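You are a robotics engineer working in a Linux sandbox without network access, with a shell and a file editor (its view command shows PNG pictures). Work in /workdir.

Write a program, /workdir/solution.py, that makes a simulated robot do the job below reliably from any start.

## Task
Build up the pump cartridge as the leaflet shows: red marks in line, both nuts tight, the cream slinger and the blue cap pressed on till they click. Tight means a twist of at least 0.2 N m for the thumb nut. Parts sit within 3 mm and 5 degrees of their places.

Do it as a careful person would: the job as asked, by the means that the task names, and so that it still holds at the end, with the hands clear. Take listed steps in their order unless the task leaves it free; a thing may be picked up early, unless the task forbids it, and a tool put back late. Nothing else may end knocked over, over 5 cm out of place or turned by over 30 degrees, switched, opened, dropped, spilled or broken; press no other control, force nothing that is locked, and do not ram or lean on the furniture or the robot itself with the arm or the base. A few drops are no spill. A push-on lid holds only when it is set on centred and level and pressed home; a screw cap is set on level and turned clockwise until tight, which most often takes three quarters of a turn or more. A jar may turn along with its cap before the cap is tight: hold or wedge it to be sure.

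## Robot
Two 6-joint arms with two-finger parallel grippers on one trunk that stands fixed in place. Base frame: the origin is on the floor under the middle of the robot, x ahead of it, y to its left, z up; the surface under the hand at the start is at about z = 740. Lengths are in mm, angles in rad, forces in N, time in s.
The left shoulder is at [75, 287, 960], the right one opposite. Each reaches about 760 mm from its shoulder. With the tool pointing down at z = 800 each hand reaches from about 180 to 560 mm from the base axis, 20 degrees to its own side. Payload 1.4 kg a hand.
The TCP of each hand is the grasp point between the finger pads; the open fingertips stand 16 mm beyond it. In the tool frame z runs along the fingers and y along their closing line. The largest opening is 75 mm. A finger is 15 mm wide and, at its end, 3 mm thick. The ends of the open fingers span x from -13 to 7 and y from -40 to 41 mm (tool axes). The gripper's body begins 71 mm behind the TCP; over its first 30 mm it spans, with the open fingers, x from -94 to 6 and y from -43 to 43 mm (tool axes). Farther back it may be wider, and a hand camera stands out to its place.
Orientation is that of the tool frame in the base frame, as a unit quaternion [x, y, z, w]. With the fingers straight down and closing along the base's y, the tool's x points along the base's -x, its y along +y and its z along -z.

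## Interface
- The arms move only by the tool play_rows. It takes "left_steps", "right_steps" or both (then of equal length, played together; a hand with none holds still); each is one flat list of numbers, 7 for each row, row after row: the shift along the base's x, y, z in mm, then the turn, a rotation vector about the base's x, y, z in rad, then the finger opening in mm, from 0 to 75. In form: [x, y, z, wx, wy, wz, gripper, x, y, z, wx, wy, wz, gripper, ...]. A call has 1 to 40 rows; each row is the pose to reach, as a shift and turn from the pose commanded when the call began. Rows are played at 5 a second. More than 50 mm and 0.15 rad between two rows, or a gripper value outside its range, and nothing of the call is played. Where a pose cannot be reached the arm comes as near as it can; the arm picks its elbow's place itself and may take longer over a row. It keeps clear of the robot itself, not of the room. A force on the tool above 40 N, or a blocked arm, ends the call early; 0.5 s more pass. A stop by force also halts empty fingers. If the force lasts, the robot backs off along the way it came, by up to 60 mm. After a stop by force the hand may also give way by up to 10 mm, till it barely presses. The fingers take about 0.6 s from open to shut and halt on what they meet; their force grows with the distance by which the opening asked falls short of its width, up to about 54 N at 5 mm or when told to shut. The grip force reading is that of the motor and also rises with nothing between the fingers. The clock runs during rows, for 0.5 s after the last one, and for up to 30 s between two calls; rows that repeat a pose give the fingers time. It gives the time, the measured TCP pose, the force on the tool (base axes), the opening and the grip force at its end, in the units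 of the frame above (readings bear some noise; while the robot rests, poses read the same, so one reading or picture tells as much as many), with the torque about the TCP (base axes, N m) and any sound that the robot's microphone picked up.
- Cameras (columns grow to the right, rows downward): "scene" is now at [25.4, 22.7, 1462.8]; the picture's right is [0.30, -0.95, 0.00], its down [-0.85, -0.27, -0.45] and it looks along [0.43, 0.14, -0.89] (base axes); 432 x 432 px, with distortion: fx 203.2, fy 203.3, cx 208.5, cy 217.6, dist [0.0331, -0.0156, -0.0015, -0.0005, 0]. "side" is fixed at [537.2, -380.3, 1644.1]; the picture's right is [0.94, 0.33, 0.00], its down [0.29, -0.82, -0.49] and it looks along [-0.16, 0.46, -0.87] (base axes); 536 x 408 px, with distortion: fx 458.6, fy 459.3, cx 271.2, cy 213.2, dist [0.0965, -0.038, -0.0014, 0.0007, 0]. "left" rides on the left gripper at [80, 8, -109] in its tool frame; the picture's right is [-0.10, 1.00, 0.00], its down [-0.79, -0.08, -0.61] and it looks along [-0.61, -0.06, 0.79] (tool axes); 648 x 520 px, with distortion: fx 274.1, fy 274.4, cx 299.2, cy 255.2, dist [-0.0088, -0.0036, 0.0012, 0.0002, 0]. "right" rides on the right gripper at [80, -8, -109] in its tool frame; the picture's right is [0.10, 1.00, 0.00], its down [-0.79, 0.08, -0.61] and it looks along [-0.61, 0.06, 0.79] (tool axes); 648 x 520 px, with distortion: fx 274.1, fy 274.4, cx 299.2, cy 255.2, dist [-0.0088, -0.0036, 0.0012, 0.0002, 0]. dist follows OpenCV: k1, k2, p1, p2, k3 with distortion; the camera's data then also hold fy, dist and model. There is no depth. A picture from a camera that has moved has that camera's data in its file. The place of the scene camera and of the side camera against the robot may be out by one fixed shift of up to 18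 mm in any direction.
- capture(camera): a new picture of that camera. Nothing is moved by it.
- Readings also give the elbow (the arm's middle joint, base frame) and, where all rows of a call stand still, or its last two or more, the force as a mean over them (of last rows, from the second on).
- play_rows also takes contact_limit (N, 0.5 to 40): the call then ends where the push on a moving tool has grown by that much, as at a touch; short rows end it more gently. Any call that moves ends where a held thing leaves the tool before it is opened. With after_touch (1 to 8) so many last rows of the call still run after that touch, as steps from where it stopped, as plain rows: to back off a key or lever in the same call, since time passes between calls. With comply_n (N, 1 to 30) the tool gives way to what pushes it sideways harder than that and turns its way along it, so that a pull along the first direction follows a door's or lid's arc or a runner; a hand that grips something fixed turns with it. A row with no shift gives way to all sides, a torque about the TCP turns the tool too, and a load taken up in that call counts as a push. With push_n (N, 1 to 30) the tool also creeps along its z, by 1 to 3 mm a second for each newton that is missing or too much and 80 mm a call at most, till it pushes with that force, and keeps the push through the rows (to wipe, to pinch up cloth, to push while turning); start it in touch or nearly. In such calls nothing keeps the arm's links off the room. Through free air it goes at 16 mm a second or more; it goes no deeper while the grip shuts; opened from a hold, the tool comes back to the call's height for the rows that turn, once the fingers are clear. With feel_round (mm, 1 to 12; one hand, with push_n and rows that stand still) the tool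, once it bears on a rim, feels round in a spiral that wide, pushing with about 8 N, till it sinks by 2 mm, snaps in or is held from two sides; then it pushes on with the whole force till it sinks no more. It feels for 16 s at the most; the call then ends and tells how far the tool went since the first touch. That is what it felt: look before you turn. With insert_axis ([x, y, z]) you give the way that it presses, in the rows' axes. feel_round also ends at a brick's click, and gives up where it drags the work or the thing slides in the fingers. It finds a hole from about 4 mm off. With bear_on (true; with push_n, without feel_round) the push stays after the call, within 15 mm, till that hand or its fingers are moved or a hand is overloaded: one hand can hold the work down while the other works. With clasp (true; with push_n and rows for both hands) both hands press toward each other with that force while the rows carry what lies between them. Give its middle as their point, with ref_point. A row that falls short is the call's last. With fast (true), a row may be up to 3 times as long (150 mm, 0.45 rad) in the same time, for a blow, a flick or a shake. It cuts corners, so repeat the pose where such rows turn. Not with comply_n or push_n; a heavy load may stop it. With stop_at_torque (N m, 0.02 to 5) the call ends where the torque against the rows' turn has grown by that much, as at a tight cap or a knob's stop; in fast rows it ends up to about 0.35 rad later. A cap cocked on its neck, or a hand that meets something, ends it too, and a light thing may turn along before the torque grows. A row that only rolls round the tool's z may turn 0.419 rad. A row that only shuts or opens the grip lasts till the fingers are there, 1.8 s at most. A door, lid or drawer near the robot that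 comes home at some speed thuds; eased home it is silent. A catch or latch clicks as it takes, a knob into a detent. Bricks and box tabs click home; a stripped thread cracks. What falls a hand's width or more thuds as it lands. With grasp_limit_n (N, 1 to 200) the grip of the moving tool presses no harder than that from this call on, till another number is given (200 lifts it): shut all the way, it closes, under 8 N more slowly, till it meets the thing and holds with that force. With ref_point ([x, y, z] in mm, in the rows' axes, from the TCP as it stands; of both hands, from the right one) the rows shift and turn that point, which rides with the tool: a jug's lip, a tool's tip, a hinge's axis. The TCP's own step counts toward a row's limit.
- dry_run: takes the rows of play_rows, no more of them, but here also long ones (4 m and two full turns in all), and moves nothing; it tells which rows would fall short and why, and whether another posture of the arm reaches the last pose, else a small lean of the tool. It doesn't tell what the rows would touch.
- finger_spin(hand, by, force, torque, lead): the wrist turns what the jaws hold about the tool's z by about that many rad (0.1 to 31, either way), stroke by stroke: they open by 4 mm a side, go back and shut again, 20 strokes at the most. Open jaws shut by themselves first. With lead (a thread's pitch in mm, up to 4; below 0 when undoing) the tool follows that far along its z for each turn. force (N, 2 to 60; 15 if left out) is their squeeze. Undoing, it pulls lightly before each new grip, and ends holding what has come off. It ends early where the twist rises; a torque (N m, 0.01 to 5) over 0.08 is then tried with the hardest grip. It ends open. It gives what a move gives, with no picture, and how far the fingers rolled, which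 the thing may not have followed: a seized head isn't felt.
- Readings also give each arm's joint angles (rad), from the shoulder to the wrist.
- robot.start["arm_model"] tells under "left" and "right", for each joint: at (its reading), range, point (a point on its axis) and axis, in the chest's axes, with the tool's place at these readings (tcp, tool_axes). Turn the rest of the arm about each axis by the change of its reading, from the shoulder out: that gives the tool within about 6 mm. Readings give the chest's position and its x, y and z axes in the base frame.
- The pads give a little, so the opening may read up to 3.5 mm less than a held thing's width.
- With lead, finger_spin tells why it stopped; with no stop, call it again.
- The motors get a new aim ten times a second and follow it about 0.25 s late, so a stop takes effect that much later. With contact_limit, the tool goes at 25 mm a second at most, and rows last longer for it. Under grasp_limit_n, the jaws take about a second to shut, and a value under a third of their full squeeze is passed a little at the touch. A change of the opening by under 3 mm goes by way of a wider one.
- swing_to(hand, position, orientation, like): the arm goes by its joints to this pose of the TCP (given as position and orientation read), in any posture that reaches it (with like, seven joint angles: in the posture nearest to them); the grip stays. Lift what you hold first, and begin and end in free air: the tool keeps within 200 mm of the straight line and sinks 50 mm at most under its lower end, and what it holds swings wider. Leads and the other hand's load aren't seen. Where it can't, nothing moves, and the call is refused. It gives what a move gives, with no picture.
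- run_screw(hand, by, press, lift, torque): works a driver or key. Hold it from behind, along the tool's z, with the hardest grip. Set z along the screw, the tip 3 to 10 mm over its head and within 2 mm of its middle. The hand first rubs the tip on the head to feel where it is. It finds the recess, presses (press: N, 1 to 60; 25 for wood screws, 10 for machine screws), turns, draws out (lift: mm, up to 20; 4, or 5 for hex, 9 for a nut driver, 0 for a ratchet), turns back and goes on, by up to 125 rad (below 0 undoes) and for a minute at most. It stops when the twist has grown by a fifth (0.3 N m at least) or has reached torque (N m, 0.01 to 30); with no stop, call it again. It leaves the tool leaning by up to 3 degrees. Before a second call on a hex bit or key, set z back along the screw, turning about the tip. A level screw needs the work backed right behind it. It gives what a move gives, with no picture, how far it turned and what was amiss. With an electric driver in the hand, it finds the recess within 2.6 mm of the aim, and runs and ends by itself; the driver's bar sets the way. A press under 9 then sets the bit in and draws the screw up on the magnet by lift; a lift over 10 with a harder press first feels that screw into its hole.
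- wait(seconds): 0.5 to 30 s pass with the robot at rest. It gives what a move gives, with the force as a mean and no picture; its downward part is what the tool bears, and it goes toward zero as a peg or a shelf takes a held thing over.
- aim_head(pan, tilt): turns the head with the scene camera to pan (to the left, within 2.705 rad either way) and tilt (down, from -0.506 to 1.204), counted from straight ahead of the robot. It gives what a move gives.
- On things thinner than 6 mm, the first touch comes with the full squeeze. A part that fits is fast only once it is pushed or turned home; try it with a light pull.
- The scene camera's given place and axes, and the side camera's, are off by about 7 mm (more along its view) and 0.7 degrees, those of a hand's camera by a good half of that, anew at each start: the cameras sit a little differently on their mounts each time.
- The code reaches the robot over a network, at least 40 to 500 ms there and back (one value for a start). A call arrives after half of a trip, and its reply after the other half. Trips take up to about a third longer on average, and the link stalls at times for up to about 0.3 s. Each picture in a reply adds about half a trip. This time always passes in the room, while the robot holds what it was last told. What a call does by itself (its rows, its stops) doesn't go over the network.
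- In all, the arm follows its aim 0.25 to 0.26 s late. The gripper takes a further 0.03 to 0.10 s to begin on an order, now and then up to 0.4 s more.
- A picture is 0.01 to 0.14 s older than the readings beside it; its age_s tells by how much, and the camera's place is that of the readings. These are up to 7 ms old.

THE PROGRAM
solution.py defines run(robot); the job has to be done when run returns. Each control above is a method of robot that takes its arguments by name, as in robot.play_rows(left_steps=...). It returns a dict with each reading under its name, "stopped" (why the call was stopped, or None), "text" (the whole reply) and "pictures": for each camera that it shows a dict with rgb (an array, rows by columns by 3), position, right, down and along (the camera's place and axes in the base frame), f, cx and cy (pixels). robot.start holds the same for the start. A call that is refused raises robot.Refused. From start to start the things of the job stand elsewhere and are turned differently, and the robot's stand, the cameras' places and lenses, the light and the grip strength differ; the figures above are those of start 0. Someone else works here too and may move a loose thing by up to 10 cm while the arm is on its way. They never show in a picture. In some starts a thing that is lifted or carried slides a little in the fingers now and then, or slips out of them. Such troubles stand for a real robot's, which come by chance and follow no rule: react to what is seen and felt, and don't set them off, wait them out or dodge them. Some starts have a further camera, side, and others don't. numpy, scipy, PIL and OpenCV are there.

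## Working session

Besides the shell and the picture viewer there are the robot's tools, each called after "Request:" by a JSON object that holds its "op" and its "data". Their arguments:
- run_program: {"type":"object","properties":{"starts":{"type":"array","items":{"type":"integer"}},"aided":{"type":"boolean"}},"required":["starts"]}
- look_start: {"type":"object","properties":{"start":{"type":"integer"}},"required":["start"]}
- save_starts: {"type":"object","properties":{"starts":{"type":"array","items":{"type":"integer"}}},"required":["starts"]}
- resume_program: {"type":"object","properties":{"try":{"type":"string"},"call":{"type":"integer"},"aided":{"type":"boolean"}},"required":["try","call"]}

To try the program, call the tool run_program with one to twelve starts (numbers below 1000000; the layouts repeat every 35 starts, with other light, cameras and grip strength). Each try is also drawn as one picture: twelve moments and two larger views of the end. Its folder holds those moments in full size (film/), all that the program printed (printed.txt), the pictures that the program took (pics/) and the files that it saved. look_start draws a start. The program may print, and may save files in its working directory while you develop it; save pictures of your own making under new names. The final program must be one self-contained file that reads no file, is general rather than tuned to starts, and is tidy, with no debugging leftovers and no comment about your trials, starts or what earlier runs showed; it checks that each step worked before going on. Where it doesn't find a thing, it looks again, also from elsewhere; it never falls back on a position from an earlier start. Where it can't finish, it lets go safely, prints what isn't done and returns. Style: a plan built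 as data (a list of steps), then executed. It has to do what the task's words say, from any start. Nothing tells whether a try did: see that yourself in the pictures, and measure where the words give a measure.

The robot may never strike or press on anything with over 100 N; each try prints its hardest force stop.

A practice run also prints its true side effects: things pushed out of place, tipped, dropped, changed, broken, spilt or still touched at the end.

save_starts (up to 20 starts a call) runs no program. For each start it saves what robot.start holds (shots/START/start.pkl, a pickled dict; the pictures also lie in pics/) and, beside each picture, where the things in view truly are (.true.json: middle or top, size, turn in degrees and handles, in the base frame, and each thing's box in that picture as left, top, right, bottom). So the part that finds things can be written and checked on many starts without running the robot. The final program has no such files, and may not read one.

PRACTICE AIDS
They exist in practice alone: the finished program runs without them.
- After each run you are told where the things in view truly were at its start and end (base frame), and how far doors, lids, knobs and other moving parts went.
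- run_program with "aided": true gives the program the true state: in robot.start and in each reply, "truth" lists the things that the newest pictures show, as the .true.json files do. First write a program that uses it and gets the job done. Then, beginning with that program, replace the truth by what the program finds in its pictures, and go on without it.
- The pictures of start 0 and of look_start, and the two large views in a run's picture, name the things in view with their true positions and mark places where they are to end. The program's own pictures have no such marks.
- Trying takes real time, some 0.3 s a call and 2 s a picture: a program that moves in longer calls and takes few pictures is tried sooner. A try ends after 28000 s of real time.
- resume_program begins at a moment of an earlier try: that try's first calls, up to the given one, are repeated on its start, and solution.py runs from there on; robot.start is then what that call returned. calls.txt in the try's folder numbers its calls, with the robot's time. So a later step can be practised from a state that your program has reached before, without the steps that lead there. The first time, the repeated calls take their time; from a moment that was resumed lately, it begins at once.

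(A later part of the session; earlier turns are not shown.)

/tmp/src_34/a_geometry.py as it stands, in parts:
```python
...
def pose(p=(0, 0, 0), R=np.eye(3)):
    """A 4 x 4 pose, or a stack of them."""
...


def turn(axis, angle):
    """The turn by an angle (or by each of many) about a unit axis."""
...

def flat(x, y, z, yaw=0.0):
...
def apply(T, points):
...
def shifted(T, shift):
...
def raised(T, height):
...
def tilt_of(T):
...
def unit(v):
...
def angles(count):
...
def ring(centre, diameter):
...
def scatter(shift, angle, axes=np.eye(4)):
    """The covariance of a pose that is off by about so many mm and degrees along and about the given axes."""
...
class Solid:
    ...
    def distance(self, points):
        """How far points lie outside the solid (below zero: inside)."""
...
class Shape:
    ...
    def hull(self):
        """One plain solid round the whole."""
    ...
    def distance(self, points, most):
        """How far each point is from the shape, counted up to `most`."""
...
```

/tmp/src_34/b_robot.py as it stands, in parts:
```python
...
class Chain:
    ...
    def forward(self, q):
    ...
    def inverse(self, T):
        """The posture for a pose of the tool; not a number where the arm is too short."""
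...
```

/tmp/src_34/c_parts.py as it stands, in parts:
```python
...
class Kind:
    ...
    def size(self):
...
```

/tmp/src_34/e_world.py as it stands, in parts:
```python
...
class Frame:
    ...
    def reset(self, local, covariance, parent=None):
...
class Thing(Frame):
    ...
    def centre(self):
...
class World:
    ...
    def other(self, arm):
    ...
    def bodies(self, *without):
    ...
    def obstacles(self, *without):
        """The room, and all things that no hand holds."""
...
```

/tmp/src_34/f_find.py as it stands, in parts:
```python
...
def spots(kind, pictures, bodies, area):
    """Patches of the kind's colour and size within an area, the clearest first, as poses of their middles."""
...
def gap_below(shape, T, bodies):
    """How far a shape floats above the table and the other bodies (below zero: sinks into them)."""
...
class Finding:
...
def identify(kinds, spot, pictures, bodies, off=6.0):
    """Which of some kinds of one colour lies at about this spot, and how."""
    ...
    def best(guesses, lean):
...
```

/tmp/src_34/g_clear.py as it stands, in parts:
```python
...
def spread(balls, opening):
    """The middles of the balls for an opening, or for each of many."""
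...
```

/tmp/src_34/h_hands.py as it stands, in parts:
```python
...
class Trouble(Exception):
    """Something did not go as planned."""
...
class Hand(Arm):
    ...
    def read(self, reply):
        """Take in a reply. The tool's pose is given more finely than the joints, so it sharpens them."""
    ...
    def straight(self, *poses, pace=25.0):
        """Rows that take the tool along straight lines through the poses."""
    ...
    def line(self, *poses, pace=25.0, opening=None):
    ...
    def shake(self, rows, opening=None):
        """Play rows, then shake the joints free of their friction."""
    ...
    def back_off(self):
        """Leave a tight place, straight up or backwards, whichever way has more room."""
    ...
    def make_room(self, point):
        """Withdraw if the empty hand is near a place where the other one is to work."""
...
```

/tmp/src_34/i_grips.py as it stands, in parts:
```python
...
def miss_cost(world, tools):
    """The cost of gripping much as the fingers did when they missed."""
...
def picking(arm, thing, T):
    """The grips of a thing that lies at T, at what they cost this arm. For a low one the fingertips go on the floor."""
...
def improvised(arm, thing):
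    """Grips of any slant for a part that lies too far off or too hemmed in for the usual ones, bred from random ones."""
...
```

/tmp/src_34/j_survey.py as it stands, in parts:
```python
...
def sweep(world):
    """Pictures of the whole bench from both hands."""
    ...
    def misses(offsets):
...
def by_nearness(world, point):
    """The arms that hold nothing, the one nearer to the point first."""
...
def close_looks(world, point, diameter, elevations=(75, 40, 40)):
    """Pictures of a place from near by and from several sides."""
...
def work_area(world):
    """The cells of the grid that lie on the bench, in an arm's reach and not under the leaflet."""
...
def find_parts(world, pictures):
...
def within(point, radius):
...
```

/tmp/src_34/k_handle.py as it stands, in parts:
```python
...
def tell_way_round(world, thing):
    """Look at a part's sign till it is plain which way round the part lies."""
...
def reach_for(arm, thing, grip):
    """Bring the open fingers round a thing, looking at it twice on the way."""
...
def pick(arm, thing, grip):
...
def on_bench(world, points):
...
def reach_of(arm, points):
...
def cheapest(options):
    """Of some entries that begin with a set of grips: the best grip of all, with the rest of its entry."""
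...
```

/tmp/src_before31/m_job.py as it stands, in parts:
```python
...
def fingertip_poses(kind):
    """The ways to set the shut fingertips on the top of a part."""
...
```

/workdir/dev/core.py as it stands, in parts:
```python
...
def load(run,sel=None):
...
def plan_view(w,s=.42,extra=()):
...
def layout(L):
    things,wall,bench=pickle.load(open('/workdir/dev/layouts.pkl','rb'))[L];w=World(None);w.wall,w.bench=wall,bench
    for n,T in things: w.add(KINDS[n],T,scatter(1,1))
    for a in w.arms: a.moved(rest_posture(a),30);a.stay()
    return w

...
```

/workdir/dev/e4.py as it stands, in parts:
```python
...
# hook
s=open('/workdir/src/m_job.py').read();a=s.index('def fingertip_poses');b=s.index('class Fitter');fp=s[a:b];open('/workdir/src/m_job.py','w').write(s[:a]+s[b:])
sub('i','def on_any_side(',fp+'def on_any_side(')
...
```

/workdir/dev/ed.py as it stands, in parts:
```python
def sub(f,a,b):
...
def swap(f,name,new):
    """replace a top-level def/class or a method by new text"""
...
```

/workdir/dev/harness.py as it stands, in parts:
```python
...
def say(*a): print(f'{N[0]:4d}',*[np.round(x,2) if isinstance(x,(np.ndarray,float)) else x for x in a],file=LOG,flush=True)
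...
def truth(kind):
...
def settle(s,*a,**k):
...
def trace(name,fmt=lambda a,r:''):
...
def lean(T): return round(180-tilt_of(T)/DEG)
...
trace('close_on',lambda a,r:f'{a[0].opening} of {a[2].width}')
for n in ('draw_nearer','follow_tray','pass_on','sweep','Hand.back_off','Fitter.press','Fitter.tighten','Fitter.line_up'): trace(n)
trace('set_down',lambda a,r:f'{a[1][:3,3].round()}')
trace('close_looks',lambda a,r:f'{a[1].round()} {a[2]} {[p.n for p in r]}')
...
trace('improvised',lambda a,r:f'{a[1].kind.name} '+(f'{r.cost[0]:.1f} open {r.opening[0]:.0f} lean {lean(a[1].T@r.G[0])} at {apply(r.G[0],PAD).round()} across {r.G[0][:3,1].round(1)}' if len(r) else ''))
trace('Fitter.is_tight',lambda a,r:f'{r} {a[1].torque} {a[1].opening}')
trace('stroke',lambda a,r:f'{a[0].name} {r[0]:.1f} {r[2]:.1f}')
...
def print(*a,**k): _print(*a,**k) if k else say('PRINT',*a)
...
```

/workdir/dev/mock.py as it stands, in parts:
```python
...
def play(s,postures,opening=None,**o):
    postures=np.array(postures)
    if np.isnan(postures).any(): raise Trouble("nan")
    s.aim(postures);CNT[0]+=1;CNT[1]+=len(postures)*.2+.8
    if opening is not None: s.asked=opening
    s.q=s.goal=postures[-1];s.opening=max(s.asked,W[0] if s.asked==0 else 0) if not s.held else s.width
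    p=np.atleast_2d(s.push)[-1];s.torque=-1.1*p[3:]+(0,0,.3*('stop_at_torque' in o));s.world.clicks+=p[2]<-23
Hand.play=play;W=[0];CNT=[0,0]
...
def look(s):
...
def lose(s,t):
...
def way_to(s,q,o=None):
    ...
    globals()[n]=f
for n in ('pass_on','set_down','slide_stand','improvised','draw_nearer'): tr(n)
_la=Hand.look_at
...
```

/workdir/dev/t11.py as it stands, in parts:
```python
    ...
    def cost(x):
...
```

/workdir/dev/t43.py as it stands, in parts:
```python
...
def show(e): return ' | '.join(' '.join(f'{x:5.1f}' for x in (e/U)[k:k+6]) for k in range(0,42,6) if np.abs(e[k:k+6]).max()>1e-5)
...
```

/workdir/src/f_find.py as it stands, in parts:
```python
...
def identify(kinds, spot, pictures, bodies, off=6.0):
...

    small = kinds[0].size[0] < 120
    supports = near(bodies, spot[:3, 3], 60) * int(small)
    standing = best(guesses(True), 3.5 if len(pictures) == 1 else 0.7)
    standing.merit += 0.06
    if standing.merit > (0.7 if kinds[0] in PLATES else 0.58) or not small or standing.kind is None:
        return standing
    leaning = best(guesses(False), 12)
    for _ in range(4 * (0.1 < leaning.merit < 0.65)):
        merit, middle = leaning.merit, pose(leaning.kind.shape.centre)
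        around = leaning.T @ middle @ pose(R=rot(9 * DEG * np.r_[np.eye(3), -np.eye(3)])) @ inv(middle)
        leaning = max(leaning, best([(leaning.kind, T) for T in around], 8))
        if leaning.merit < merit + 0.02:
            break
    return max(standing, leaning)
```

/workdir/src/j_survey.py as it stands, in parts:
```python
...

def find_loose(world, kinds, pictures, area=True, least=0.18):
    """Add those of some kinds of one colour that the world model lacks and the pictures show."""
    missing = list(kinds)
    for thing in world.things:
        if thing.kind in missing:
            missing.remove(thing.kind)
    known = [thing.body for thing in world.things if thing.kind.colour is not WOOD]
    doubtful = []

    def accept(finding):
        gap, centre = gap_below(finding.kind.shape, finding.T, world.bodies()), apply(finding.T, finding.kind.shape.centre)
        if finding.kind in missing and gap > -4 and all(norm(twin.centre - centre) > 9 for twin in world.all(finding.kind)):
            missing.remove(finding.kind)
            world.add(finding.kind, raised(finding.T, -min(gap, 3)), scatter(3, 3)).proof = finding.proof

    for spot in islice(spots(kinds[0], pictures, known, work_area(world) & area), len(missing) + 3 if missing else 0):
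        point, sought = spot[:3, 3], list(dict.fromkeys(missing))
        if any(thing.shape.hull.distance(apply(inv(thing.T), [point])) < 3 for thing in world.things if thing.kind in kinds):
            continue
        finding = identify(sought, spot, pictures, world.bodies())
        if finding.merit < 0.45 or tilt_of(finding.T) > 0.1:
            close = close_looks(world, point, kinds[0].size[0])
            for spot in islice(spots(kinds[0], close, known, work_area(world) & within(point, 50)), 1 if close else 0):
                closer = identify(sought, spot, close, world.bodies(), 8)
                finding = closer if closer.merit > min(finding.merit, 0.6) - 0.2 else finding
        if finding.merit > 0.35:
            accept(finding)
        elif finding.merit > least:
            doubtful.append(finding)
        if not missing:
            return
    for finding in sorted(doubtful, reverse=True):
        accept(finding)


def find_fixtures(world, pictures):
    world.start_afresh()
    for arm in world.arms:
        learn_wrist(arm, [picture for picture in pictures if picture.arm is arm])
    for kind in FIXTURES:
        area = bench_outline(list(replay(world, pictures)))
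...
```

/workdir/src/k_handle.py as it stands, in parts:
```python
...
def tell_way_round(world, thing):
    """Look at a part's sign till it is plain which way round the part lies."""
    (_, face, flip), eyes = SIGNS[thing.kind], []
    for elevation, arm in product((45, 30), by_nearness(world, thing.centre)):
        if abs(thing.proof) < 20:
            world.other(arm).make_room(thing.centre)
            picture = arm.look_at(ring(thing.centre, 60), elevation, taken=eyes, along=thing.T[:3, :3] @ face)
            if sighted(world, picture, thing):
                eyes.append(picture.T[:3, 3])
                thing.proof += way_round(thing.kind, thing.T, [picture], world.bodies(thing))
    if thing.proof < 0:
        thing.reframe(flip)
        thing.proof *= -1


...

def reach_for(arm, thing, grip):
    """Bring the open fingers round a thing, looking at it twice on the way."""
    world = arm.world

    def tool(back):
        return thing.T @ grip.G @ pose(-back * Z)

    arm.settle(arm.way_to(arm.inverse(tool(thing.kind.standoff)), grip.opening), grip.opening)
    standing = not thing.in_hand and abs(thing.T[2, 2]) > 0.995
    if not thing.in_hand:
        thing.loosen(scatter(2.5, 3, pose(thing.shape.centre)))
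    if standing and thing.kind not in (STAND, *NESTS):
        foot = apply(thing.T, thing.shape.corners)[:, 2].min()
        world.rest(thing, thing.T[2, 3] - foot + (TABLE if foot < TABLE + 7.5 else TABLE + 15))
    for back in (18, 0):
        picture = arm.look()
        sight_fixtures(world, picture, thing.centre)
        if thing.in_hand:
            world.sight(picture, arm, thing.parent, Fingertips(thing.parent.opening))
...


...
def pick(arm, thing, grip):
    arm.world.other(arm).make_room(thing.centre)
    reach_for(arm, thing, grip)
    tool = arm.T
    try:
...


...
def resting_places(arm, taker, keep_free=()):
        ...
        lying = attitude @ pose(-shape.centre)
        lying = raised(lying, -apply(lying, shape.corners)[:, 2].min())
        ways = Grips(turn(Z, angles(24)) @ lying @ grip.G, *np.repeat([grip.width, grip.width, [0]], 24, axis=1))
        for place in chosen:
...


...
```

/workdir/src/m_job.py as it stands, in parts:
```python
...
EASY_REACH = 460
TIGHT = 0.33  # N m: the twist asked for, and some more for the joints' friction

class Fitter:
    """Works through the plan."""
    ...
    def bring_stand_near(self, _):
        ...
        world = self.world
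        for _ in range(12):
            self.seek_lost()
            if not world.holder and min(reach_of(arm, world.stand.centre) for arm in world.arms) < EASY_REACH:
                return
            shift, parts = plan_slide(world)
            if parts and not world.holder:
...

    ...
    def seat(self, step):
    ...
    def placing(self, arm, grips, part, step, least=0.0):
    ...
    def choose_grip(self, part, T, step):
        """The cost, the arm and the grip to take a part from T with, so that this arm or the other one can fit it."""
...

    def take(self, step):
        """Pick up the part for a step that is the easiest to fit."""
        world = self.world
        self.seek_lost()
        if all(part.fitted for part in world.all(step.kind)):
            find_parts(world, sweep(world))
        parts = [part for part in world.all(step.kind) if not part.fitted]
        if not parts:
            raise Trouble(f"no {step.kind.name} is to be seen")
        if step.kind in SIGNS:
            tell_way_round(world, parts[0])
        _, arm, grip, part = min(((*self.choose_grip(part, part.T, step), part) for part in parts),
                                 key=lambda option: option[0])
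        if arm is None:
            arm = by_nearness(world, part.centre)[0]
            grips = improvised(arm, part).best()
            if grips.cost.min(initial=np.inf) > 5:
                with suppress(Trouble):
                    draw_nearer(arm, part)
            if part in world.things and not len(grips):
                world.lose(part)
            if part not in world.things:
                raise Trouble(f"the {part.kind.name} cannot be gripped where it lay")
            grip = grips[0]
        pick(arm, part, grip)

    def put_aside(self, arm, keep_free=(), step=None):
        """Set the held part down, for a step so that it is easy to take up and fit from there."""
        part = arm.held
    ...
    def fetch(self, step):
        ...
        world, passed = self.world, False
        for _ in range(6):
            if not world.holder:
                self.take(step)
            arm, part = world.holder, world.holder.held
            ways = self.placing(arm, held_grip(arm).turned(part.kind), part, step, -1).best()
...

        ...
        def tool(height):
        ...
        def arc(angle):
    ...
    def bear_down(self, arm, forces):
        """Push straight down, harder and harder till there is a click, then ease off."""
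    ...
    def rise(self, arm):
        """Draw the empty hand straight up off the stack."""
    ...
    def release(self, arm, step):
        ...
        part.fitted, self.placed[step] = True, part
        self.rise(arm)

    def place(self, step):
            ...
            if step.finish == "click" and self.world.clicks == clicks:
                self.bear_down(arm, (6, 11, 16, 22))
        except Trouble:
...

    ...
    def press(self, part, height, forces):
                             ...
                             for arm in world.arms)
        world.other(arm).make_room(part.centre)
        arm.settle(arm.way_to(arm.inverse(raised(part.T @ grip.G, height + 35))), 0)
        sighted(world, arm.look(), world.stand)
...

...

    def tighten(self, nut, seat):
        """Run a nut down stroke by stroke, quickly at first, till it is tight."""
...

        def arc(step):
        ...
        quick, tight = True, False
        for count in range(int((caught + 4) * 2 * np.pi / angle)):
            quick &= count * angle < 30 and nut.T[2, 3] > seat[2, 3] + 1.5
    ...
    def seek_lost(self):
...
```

```bash
cd /workdir/dev; cat > /tmp/p3.py <<'E'
import sys;sys.path.insert(0,'/workdir/dev')
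from ed import *
swap('j','find_loose','''
def find_loose(world, kinds, pictures, area=True, least=0.18):
    """Add those of some kinds of one colour that the world model lacks and the pictures show."""
    def clearest_spot(pictures, area):
        known = [thing.body for thing in world.things if thing.kind.colour is not WOOD]
        return next(spots(kinds[0], pictures, known, work_area(world) & area), None) if pictures else None

    def is_taken(point):
        return any(thing.shape.hull.distance(apply(inv(thing.T), [point])) < 3
                   for thing in world.things if thing.kind in kinds)

    def accept(finding):
        gap = gap_below(finding.kind.shape, finding.T, world.bodies())
        if finding.kind in missing and gap > -4 and not is_taken(apply(finding.T, finding.kind.shape.centre)):
            missing.remove(finding.kind)
            world.add(finding.kind, raised(finding.T, -min(gap, 3)), scatter(3, 3)).proof = finding.proof

    missing, doubtful = list(kinds), []
    for thing in world.things:
        if thing.kind in missing:
            missing.remove(thing.kind)
    for _ in range(len(missing) + 3):
        spot = clearest_spot(pictures, area) if missing else None
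        if spot is None:
            break
        point, sought = spot[:3, 3], list(dict.fromkeys(missing))
        area = area & ~within(point, np.clip(kinds[0].size[1] + 5, 16, 40))
        if is_taken(point):
            continue
        finding = identify(sought, spot, pictures, world.bodies())
        if finding.merit < 0.45 or tilt_of(finding.T) > 0.1:
            close = close_looks(world, point, kinds[0].size[0])
            spot = clearest_spot(close, within(point, 50))
            closer = Finding() if spot is None else identify(sought, spot, close, world.bodies(), 8)
            finding = closer if closer.merit > min(finding.merit, 0.6) - 0.2 else finding
        if finding.merit > 0.35:
            accept(finding)
        elif finding.merit > least:
            doubtful.append(finding)
    for finding in sorted(doubtful, reverse=True):
        accept(finding)
''')
sub('k','''        lying = raised(lying, -apply(lying, shape.corners)[:, 2].min())
''','''        tips = apply(grip.G[0], spread(TIP_CORNERS, min(arm.width + 5, WIDEST)))
        lying = raised(lying, -apply(lying, np.r_[shape.corners, tips])[:, 2].min())
''')
sub('f','''    for _ in range(4 * (0.1 < leaning.merit < 0.65)):
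        merit, middle = leaning.merit, pose(leaning.kind.shape.centre)
        around = leaning.T @ middle @ pose(R=rot(9 * DEG * np.r_[np.eye(3), -np.eye(3)])) @ inv(middle)
        leaning = max(leaning, best([(leaning.kind, T) for T in around], 8))
''','''    changes = [pose(R=rot(9 * DEG * np.r_[np.eye(3), -np.eye(3)]))] + [turn(Z, angles(14)[1:7])] * (kinds[0] in ROTORS)
    for _ in range(4 * (0.1 < leaning.merit < 0.65)):
        merit, middle = leaning.merit, pose(leaning.kind.shape.centre)
        for turns in changes:
            leaning = max(leaning, best([(leaning.kind, T) for T in leaning.T @ middle @ turns @ inv(middle)], 8))
''')
swap('k','draw_nearer','''
def drawn(part, aside, shift):
    """The poses of a part on its way as it is drawn by a point aside from its middle, behind which it swings round."""
    shares, handle = np.linspace(0, 1, 7), part.centre + aside
    angle = np.arctan2(np.cross(shift, aside)[2], shift @ aside)
    rate = norm(aside) * norm(shift) / (aside @ aside + 30 ** 2)
    swing = 2 * np.arctan(np.tan(angle / 2) * np.exp(-rate * shares)) - angle
    return pose(handle + np.outer(shares, shift)) @ turn(Z, swing) @ pose(-handle) @ part.T


def drags(arm, part):
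    """Ways to draw a part with the shut fingertips to where it is easier to grip: a plate by a hole, others by the top.

    Each is a set of poses for the fingers, at costs that compare with those of makeshift grips, and the shift.
    """
    world, is_plate = arm.world, part.kind in PLATES
    outward, depth = unit((part.centre - arm.chain.points[0]) * (1, 1, 0)), 9 if is_plate else 4
    for aside in np.outer((0, *STUDS), part.T[:3, 0]) if is_plate else [4 * outward]:
        start = placing(arm, fingertip_poses(part, aside), part, part.T, -depth, 30).best(150)
        for length, way in product((45, 90, 150) if len(start) else (), turn(Z, angles(24))[:, :3, 0]):
            poses = drawn(part, aside, length * way)
            points, end = apply(raised(poses, 1), part.shape.cloud), poses[-1]
            gaps = np.min([shape.distance(apply(inv(T), points), 25).min(1) for shape, T in world.obstacles(part)], 0)
            if gaps.min() < min(gaps[0], 4) - 0.5 or not on_bench(world, ring(end[:3, 3], 140)):
                continue
            grips, ease = start, picking(arm, part, end).cost.min()
            for share in (0.5, 1):
                grips = placing(arm, grips, part, shifted(part.T, share * length * way), -depth, 30)
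            usual = 1 if is_plate and tilt_of(end) < 0.08 and np.isfinite(ease) else 4.5
            ease = min(ease, reach_of(arm, end[:3, 3]) / 10 - 8 * is_plate * abs(outward @ end[:3, 0]))
            grips.cost = usual + (grips.cost / 3 + ease + length / 100 + norm(aside) / 20 - gaps[-1] / 10) / 100
            grips.cost += miss_cost(world, part.T @ grips.G)
            yield grips, length * way


def drag(arm, part, grip, shift):
    reach_for(arm, part, grip)
    T, force = raised(arm.forward(arm.goal), -5), 2 + 10 * part.kind.mass
    arm.world.misses.append(arm.T)
    part.reset(shifted(part.T, 0.6 * shift), scatter(3, 3))
    arm.world.lose(part)
    arm.push = np.r_[-force * Z, 0, 0, 0]
    arm.shake(arm.straight(T, pace=3))
    arm.push[:2] = 0.6 * force * unit(shift)[:2]
    arm.line(shifted(T, shift), pace=8)
    arm.back_off()
''')
swap('m','Fitter.take','''
    def take(self, step):
        """Pick up the part for a step that is the easiest to fit, or draw it to where it can be picked up."""
        world = self.world
        self.seek_lost()
        if all(part.fitted for part in world.all(step.kind)):
            find_parts(world, sweep(world))
        parts = [part for part in world.all(step.kind) if not part.fitted]
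        if not parts:
            raise Trouble(f"no {step.kind.name} is to be seen")
        if step.kind in SIGNS:
            tell_way_round(world, parts[0])
        _, arm, grip, part = min(((*self.choose_grip(part, part.T, step), part) for part in parts),
                                 key=lambda option: option[0])
        shift = None
        if arm is None:
            arm = by_nearness(world, part.centre)[0]
            try:
                grip, shift = cheapest([(improvised(arm, part), None), *drags(arm, part)])
            except Trouble:
                world.lose(part)
                raise
        world.other(arm).make_room(part.centre)
        if shift is None:
            pick(arm, part, grip)
        else:
            drag(arm, part, grip, shift)
''')
sub('k','''    arm.world.other(arm).make_room(thing.centre)
    reach_for(arm, thing, grip)
    tool''','''    reach_for(arm, thing, grip)
    tool''')
sub('m','''        world.other(arm).make_room(part.centre)
        if shift is None:''','''        if shift is None:''')
sub('k','''    arm.settle(arm.way_to(arm.inverse(tool(thing.kind.standoff))''','''    world.other(arm).make_room(thing.centre)
    arm.settle(arm.way_to(arm.inverse(tool(thing.kind.standoff))''')
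sub('m','''        for _ in range(6):
            if not world.holder:
                self.take(step)
''','''        for _ in range(12):
            if not world.holder:
                self.take(step)
                continue
''')
sub('m','self.bear_down(arm, (6, 11, 16, 22))','self.bear_down(arm, (6, 11, 16, 22) if arm.T[2, 2] < -0.7 else (6,))')
swap('m','Fitter.is_tight','''
    def is_tight(self, arm, arc):
        """Turn the nut on in small steps, as hard as the fingers can. Tells whether it bore the twist that it has to."""
        felt = 0.0
        for q in arc[norm(arc - arm.q, axis=1).argmin() + 1:][:9]:
            arm.play([q, q], 0)
            felt = max(felt, arm.torque[2])
            if felt > 1.5 * TIGHT:
                break
        return felt > TIGHT
''')
sub('m','TIGHT = 0.33 ','TIGHT = 0.28 ')
sub('m','''    def tighten(self, nut, seat):''','''    def give_stroke(self, arm, rows, quick):
        """Shut the fingers on a nut and turn it through the rows. Tells whether it went stiffly."""
        try:
            arm.play([rows[0], rows[0], *rows], 0, **({"fast": True} if quick else {"stop_at_torque": 0.2}))
        except Stopped as stop:
            if "torque" in str(stop) or "held thing" in str(stop):
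                return True
            raise
        return arm.torque[2] > 0.2

    def tighten(self, nut, seat):''')
s=open('/workdir/src/m_job.py').read()
a=s.index('        for count in range(int((caught + 4)');b=s.index('        self.rise(arm)\n        if not tight')
s=s[:a]+'''        try:
            for count in range(int((caught + 5) * 2 * np.pi / angle)):
                quick &= count * angle < 30 and nut.T[2, 3] > seat[2, 3] + 1.5
                stiff = self.give_stroke(arm, arc(0.3 if quick else 0.13), quick)
                between_fingers = 20 < arm.opening < 28
                quick, tight = quick and not stiff, stiff and between_fingers and self.is_tight(arm, arc(0.07))
                nut.local = raised(nut.local, -np.clip(nut.T[2, 3] - seat[2, 3], 0, angle / 2 / np.pi))
                if tight or not between_fingers:
                    break
                back = arc(0.3)[norm(arc(0.3) - arm.goal, axis=1).argmin()::-1]
                arm.play([arm.goal, arm.goal, *back], opening, fast=True)
                if stiff or count % 4 == 1:
                    arm.settle(back[-1:])
        finally:
            arm.grip(opening)
'''+s[b:]
open('/workdir/src/m_job.py','w').write(s)
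sub('/workdir/dev/mock.py',"'draw_nearer'","'drag'")
sub('/workdir/dev/mock.py',"+(0,0,.3*('stop_at_torque' in o))","+(0,0,.5*('fast' not in o))")
sub('/workdir/dev/harness.py',"('draw_nearer','follow_tray'","('follow_tray'")
sub('/workdir/dev/harness.py',"trace('set_down'","""trace('drag',lambda a,r:f'{a[1].kind.name} cost {a[2].cost:.2f} at {apply(a[2].G,PAD).round()} lean {lean(a[0].T)} shift {a[3].round()}')
trace('set_down'""")
sub('/workdir/dev/harness.py',"trace('Fitter.is_tight',lambda a,r:f'{r} {a[1].torque} {a[1].opening}')","""_tight=Fitter.is_tight
def is_tight(s,arm,arc):
    arm.look();y0=truth(NUT);n=len(CALLS);r=_tight(s,arm,arc);arm.look()
    say('is_tight',r,[round(c[5][2]*100) for c in CALLS[n:]],arm.opening,'yaw',[t[2] for t in y0 or []],[t[2] for t in truth(NUT) or []]);return r
Fitter.is_tight=is_tight""")
E
python /tmp/p3.py; cat > t67.py <<'E'
from core import *
def ck(r,n):
    fs=sorted(glob.glob(f'/workdir/runs/{r}/ck_*.pkl'));return pickle.load(open([x for x in fs if int(x[-8:-4])<=n][-1],'rb'))[0].world
cases=[]
w=ck('034_start211',356);t,=w.all(COVER);t.local=flat(711,527,740,-104*DEG);cases.append((w,t))
w=ck('034_start211',356);t,=w.all(COVER);t.local=flat(668,423,740,-100*DEG);cases.append((w,t))
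for r,n in (('034_start241',290),('034_start244',230),('034_start238',150)): w=ck(r,n);cases.append((w,w.all(MIDDLE_PLATE)[0]))
ims=[]
for w,t in cases:
    a=w.left;t0=time.time();D=list(drags(a,t));g,s=cheapest(D);p=apply(g.G,PAD);aside=t.T[:3,0]*40.8*round(p[0]/40.8)
    print(t.kind.name,t.centre.round(),len(D),round(g.cost,2),p.round(),round(180-tilt_of(t.T@g.G)/DEG),s.round(),round(time.time()-t0,1))
    ims.append(plan_view(w,.4,[(t.shape,T) for T in drawn(t,aside,s)[3::3]])[:,:300])
cv2.imwrite('/workdir/v/a.png',np.hstack(ims))
E
python t67.py
```

```text
end cover [711. 527. 746.] 179 1.02 [40.  1. 19.] 45 [-45.   0.   0.] 22.9
end cover [668. 423. 746.] 93 1.02 [39.  3. 19.] 30 [-12.  43.   0.] 14.1
middle plate [662. 640. 746.] 81 1.02 [-2.  1. 18.] 48 [-78.  45.   0.] 10.8
middle plate [342. 573. 745.] 65 0.99 [-0.  0. 14.] 0 [39. 22.  0.] 25.8
middle plate [414. 689. 745.] 71 0.99 [-2.  3. 15.] 9 [-22.  39.   0.] 15.1
```

View /workdir/v/a.png

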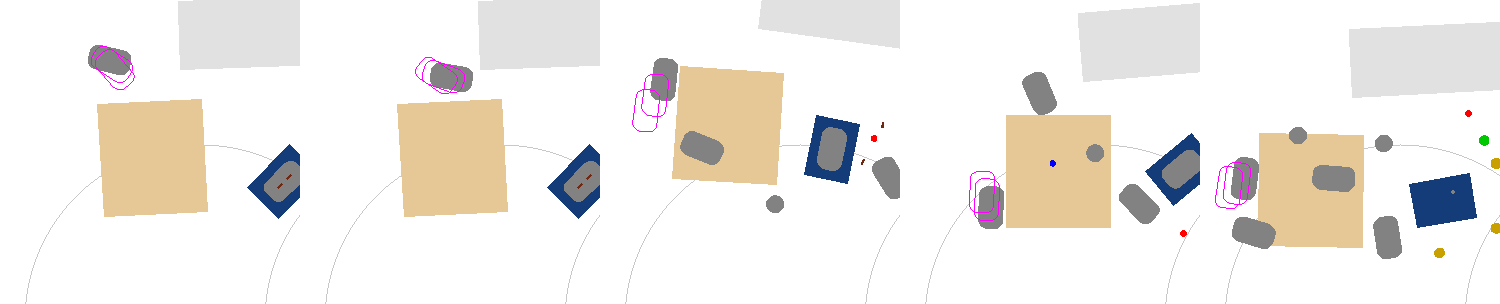

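```bash
cd /workdir; ls; ls src dev | head -120; wc -l src/*
```

```text
dev
pics
runs
shots
solution.py
src
start0
v
dev:
007_start0.fit
007_start0.obs
007_start26.fit
007_start26.obs
__pycache__
a.log
build.py
cal.pkl
cl.py
core.py
e1.py
e2.py
e3.py
e4.py
e5.py
ed.py
harness.py
layouts.pkl
lg
lib0.py
lib1.py
mk_layouts.py
mock.py
mock2.py
mock_base.txt
mont.py
pv.py
show.py
sm.py
stub.py
survey_sol.py
sv105.pkl
sv106.pkl
sv107.pkl
sv108.pkl
sv109.pkl
sv110.pkl
sv111.pkl
sv112.pkl
sv113.pkl
sv114.pkl
sv115.pkl
sv116.pkl
sv117.pkl
sv118.pkl
sv119.pkl
sv120.pkl
sv121.pkl
sv122.pkl
sv123.pkl
sv124.pkl
sv125.pkl
sv126.pkl
sv127.pkl
sv128.pkl
t1.py
t10.py
t11.py
t12.py
t13.py
t14.py
t15.py
t16.py
t17.py
t18.py
t19.py
t2.py
t20.py
t21.py
t22.py
t23.py
t24.py
t25.py
t26.py
t27.py
t28.py
t29.py
t3.py
t30.py
t31.py
t32.py
t33.py
t34.py
t35.py
t36.py
t37.py
t38.py
t39.py
t4.py
t40.py
t41.py
t42.py
t43.py
t44.py
t45.py
t46.py
t47.py
t48.py
t49.py
t5.py
t50.py
t51.py
t52.py
t53.py
t54.py
t55.py
t56.py
t57.py
t58.py
t59.py
t6.py
t60.py
t61.py
t62.py
t63.py
t64.py
t65.py
t66.py
t67.py
     8 src/0_head.txt
   272 src/a_geometry.py
   116 src/b_robot.py
   141 src/c_parts.py
   182 src/d_vision.py
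   266 src/e_world.py
   255 src/f_find.py
   193 src/g_clear.py
   199 src/h_hands.py
   254 src/i_grips.py
   249 src/j_survey.py
   268 src/k_handle.py
   496 src/m_job.py
    16 src/z_run.py
  2915 total
```

```bash
cd /workdir; cat dev/stub.py; cat dev/x1.py; cat dev/harness.py; cat dev/build.py
```

```text
import sys;sys.path.insert(0,'/workdir/dev')
import core
for f in ('harness','x1'): exec(compile(open(f'/workdir/dev/{f}.py').read(),f'/workdir/dev/{f}.py','exec'),core.__dict__)
run=core.run
ATTEMPTS=4;LIMIT[0]=4200
def main(robot):
    f=Fitter(robot);w=f.world
    f.persist(f.survey);say('found',len(w.things));checkpoint(f,'survey')
    try: f.persist(f.bring_stand_near)
    except Trouble as e: say('GAVE UP stand',e)
    checkpoint(f,'stand')
    for k,st in enumerate(PLAN):
        try:
            if st.on is STAND or any(t.fitted for t in w.all(st.on)): f.persist(f.carry_out,st)
        except TimeUp: raise
        except Exception as e:
            say('GAVE UP',st.kind.name,repr(e))
            if not isinstance(e,Trouble): traceback.print_exc(file=LOG)
            if st.kind in PLATES: break
            with suppress(Trouble): f.recover()
        checkpoint(f,f'{k+1} {st.kind.name}')
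    f.persist(f.leave)
    for p in range(2):
        by_nearness(w,w.stand.centre)[0].look_at(ring(w.stand.centre+40*Z,100),(25,65)[p]);say('END',[(t['name'].split()[-1],) for t in TRUTH.get('now',[])].__len__(),truth(None))
run=guarded(main)
"""dev: logging wrapper round the real program"""

import traceback
LOG=open('log.txt','a');T0=time.time();N=[0];TRUTH={};CALLS=[]
def say(*a): print(f'{N[0]:4d}',*[np.round(x,2) if isinstance(x,(np.ndarray,float)) else x for x in a],file=LOG,flush=True)
class Spy:
    def __init__(s,r): s.r=r;s.start=r.start;s.Refused=r.Refused
    def __reduce__(s): return (int,())
    def __getattr__(s,name):
        def f(**kw):
            if time.time()-T0>LIMIT[0] or os.path.exists('/workdir/STOP'): raise TimeUp()
            r=getattr(s.r,name)(**kw);N[0]+=1
            ex=[l for l in r['text'].split('\n') if not l.startswith(('left_','right_','time','chest','head','stops so'))and 'allow' not in l]
            if name!='capture' and (ex or r['stopped']): say('!!',name,r['stopped'],ex)
            if r.get('truth') and name=='capture': TRUTH['now']=r['truth']
            return r
        return f
def truth(kind):
    tr=TRUTH.get('now',[]);st=[t for t in tr if 'stand' in t['name']]
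    if not st: return None
    S=inv(flat(*st[0]['centre'][:2],740,st[0]['yaw']*DEG))
    return [(apply(S,t['centre'])[:2].round(1).tolist(),t['foot_top_z'][0]-740,round(wrap(t['yaw']-st[0]['yaw'],360)),t['tilt']) for t in tr if (kind is None or t['name']==kind.name or kind.name.split()[-1]==t['name'].split()[-1] and kind in (WASHER,VALVE,CAP,SLINGER)) and norm(apply(S,t['centre'])[:2])<70]
os.makedirs('d',exist_ok=True)
_look=Hand.look
def look(s):
    p=_look(s);p.n=N[0];cv2.imwrite(f'd/{p.n:04d}.jpg',p.rgb[...,::-1],[1,97,cv2.IMWRITE_JPEG_SAMPLING_FACTOR,cv2.IMWRITE_JPEG_SAMPLING_FACTOR_444]);keep(s.world,p,'look',s.T[:3,3]);return p
def keep(s,p,name,c): pickle.dump((p.T,p.focal,p.middle,p.distortion,TRUTH.get('now'),[(t.kind.name,t.T) for t in s.things],[(a.opening,a.T) for a in s.arms],name,c),open(f'd/{p.n:04d}.pkl','wb'))
Hand.look=look
_sight=World.sight
def sight(s,picture,arm,frame,shape,least=.45):
    before=inv(arm.camera.T)@frame.T;f=_sight(s,picture,arm,frame,shape,least)
    if s.bench is not None and least<9:
        name=frame.kind.name if isinstance(frame,Thing) else 'fingers';c=apply(f.T,shape.centre)
        say('   see',arm.name[0],name,f'q={f.quality:.2f} n={f.seen:.0f} d={picture.distance(c):.0f}',(untwist(inv(before)@inv(arm.camera.T)@frame.T)/np.repeat([1,DEG],3)).round(1))
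        keep(s,picture,name,apply(frame.T,shape.centre))
    return f
World.sight=sight
_play=Hand.play
def play(s,postures,*a,**k):
    g=s.goal
    try: return _play(s,postures,*a,**k)
    except Stopped as e:
        if 'torque grew' not in str(e) and 'held thing' not in str(e): pickle.dump((s,g,postures),open(f'stop_{N[0]:04d}.pkl','wb'))
        raise
    finally: CALLS.append((N[0],s.name,s.chain.inverse(s.command),s.q,s.force,s.torque,s.goal,s.held and s.held.kind.name))
Hand.play=play
_settle=Hand.settle
def settle(s,*a,**k):
    r=_settle(s,*a,**k);say('   settle',s.name[0],s.T[:3,3]-s.forward(s.goal)[:3,3],'bias',(s.bias*np.repeat([1,1000],3)).round(1));return r
Hand.settle=settle
def trace(name,fmt=lambda a,r:''):
    owner,_,attr=name.rpartition('.');g=getattr(globals()[owner],attr) if owner else globals()[attr]
    def f(*a,**k):
        t=time.process_time()
        try: r=g(*a,**k)
        except Trouble as e: say(name,'TROUBLE',e);raise
        say(name,fmt(a,r),f'[{time.process_time()-t:.1f}s]');return r
    setattr(globals()[owner],attr,f) if owner else globals().__setitem__(attr,f)
def lean(T): return round(180-tilt_of(T)/DEG)
trace('identify',lambda a,r:f'{a[1][:3,3]} {r.kind and r.kind.name} {r.merit:.2f} tilt {r.kind and round(tilt_of(r.T)/DEG)} proof {r.proof:.0f}')
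trace('tell_way_round',lambda a,r:f'{a[1].proof:.0f} {yaw_of(a[1].T)/DEG:.0f} tilt {tilt_of(a[1].T)/DEG:.0f} true {ab(a[1].kind)}')
trace('find_nested',lambda a,r:f'{a[1].name} {len(a[0].all(a[1]))}')
trace('Fitter.choose_grip',lambda a,r:f'{a[1].kind.name} at {a[2][:3,3].round()} cost {r[0]:.2f} '+(f'{r[1].name} w={r[2].width} lean={lean(a[2]@r[2].G)}' if r[1] else ''))
trace('close_on',lambda a,r:f'{a[0].opening} of {a[2].width}')
for n in ('follow_tray','pass_on','sweep','Hand.back_off','Fitter.press','Fitter.tighten','Fitter.line_up'): trace(n)
trace('drag',lambda a,r:f'{a[1].kind.name} cost {a[2].cost:.2f} at {apply(a[2].G,PAD).round()} lean {lean(a[0].T)} shift {a[3].round()}')
trace('set_down',lambda a,r:f'{a[1][:3,3].round()}')
trace('close_looks',lambda a,r:f'{a[1].round()} {a[2]} {[p.n for p in r]}')
trace('seek',lambda a,r:f'{a[1].name} {[(t.centre.round(),round(tilt_of(t.T)/DEG)) for t in a[0].all(a[1])]} true {ab(a[1])}')
trace('seek_stand',lambda a,r:f'{a[0].stand.centre.round()} {yaw_of(a[0].stand.T)/DEG:.0f} true {ab(STAND)}')
trace('plan_slide',lambda a,r:f'{r[0]} {[t.kind.name for t in r[1]]}')
trace('slide_stand',lambda a,r:f'{a[0].stand.centre.round()}')
trace('Fitter.tap',lambda a,r:f'{a[4]} aim {a[5][:2].round(1)} {r[0].round(1)} {r[1].round(1)} F {a[1].force}')
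trace('Fitter.lower',lambda a,r:f'{a[0].offset(a[1].held,a[2]).round(1)} lean {lean(a[1].T)} {a[1].name}')
trace('Fitter.start_thread',lambda a,r:f'{a[1].held.T[2,3]-838:.1f}')
trace('improvised',lambda a,r:f'{a[1].kind.name} '+(f'{r.cost[0]:.1f} open {r.opening[0]:.0f} lean {lean(a[1].T@r.G[0])} at {apply(r.G[0],PAD).round()} across {r.G[0][:3,1].round(1)}' if len(r) else ''))
_tight=Fitter.is_tight
def is_tight(s,arm,arc):
    arm.look();y0=truth(NUT);n=len(CALLS);r=_tight(s,arm,arc);arm.look()
    say('is_tight',r,[round(c[5][2]*100) for c in CALLS[n:]],arm.opening,'yaw',[t[2] for t in y0 or []],[t[2] for t in truth(NUT) or []]);return r
Fitter.is_tight=is_tight
trace('stroke',lambda a,r:f'{a[0].name} {r[0]:.1f} {r[2]:.1f}')
trace('Fitter.bear_down',lambda a,r:f'{a[0].world.clicks} {a[1].force}')
trace('Fitter.inspect',lambda a,r:f'{np.round(r,2)} {[p.n for p in a[2]]} {truth(a[1].kind)}')
def ab(k): return [(t['centre'],t['yaw'],t['tilt']) for t in TRUTH.get('now',[]) if t['name']==k.name or k.name.split()[-1]==t['name'].split()[-1] and k in (WASHER,VALVE,CAP,SLINGER,STAND)]
class TimeUp(Exception): pass
LIMIT=[1e9]
_print=print
def print(*a,**k): _print(*a,**k) if k else say('PRINT',*a)
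def checkpoint(f,tag):
    pickle.dump((f,N[0]),open(f'ck_{N[0]:04d}.pkl','wb'));say('==== checkpoint',tag,f'real {time.time()-T0:.0f}s cpu {time.process_time():.0f}s')
def restore(robot,path):
    f,N[0]=pickle.load(open(path,'rb'));f.world.robot=robot;return f
def guarded(main):
    def run(robot):
        try: main(Spy(robot))
        except Exception: traceback.print_exc(file=LOG);_print(traceback.format_exc()[-200:])
        finally: pickle.dump(CALLS,open('calls.pkl','wb'));say(f'end real {time.time()-T0:.0f}s cpu {time.process_time():.0f}s')
    return run
"""dev: joins the src modules into one file"""
import glob,sys
head=open('/workdir/src/0_head.txt').read()
open(sys.argv[1] if len(sys.argv)>1 else '/workdir/solution.py','w').write(head+''.join(open(f).read() for f in sorted(glob.glob('/workdir/src/[a-z]_*.py'))))
```

```bash
cd /workdir/dev; (timeout 560 python mock.py 31 23 > /tmp/m1.txt 2>&1 &) ; timeout 560 python mock.py 34 15 > /tmp/m2.txt 2>&1; sleep 5; tail -30 /tmp/m1.txt | cut -c1-250; echo; tail -30 /tmp/m2.txt | cut -c1-250
```

```text
## 31 31 [606. 229. 795.] l60 set_down slide_stand l6 slide_stand l6 [466. 229. 795.] |1 l6 |2 l6 |3 l60 |4 l14 |5 l4 |6 l4 |7 improvised drag LOSE l60 |8 l32 |9 l12 |10 l4 |11 l4 |12 l60 |13 l18 |14 l18 |15 l24 GAVE UP the thumb nut does not come ti

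## 23 23 [424.  97. 795.] [424.  97. 795.] |1 r6 |2 r6 |3 l60 |4 l14 |5 l4 |6 l4 |7 improvised drag LOSE l60 |8 l60 |9 improvised l0 set_down LOSE l12 |10 r4 |11 r4 set_down l4 |12 l60 pass_on r60 |13 r18 |14 r18 |15 r24 GAVE UP the thumb nut does no


## 34 34 [524.  68. 795.] l14 set_down slide_stand l60 [434.  88. 795.] |1 l6 |2 l6 |3 l60 |4 l14 |5 l4 |6 l4 |7 improvised drag LOSE l60 |8 l60 set_down l60 far |9 l12 |10 r4 set_down l4 |11 r4 set_down l4 |12 l60 |13 r18 |14 r18 far |15 l24 GAVE UP

## 15 15 [611. 284. 795.] l60 set_down l60 set_down slide_stand l6 slide_stand l6 [472. 265. 795.] |1 l6 |2 l6 |3 l32 |4 l14 |5 l4 |6 l4 |7 improvised l0 set_down LOSE l60 |8 l32 |9 l12 |10 l4 |11 l4 |12 l60 |13 l18 |14 l18 |15 l24 GAVE UP the thumb 
```

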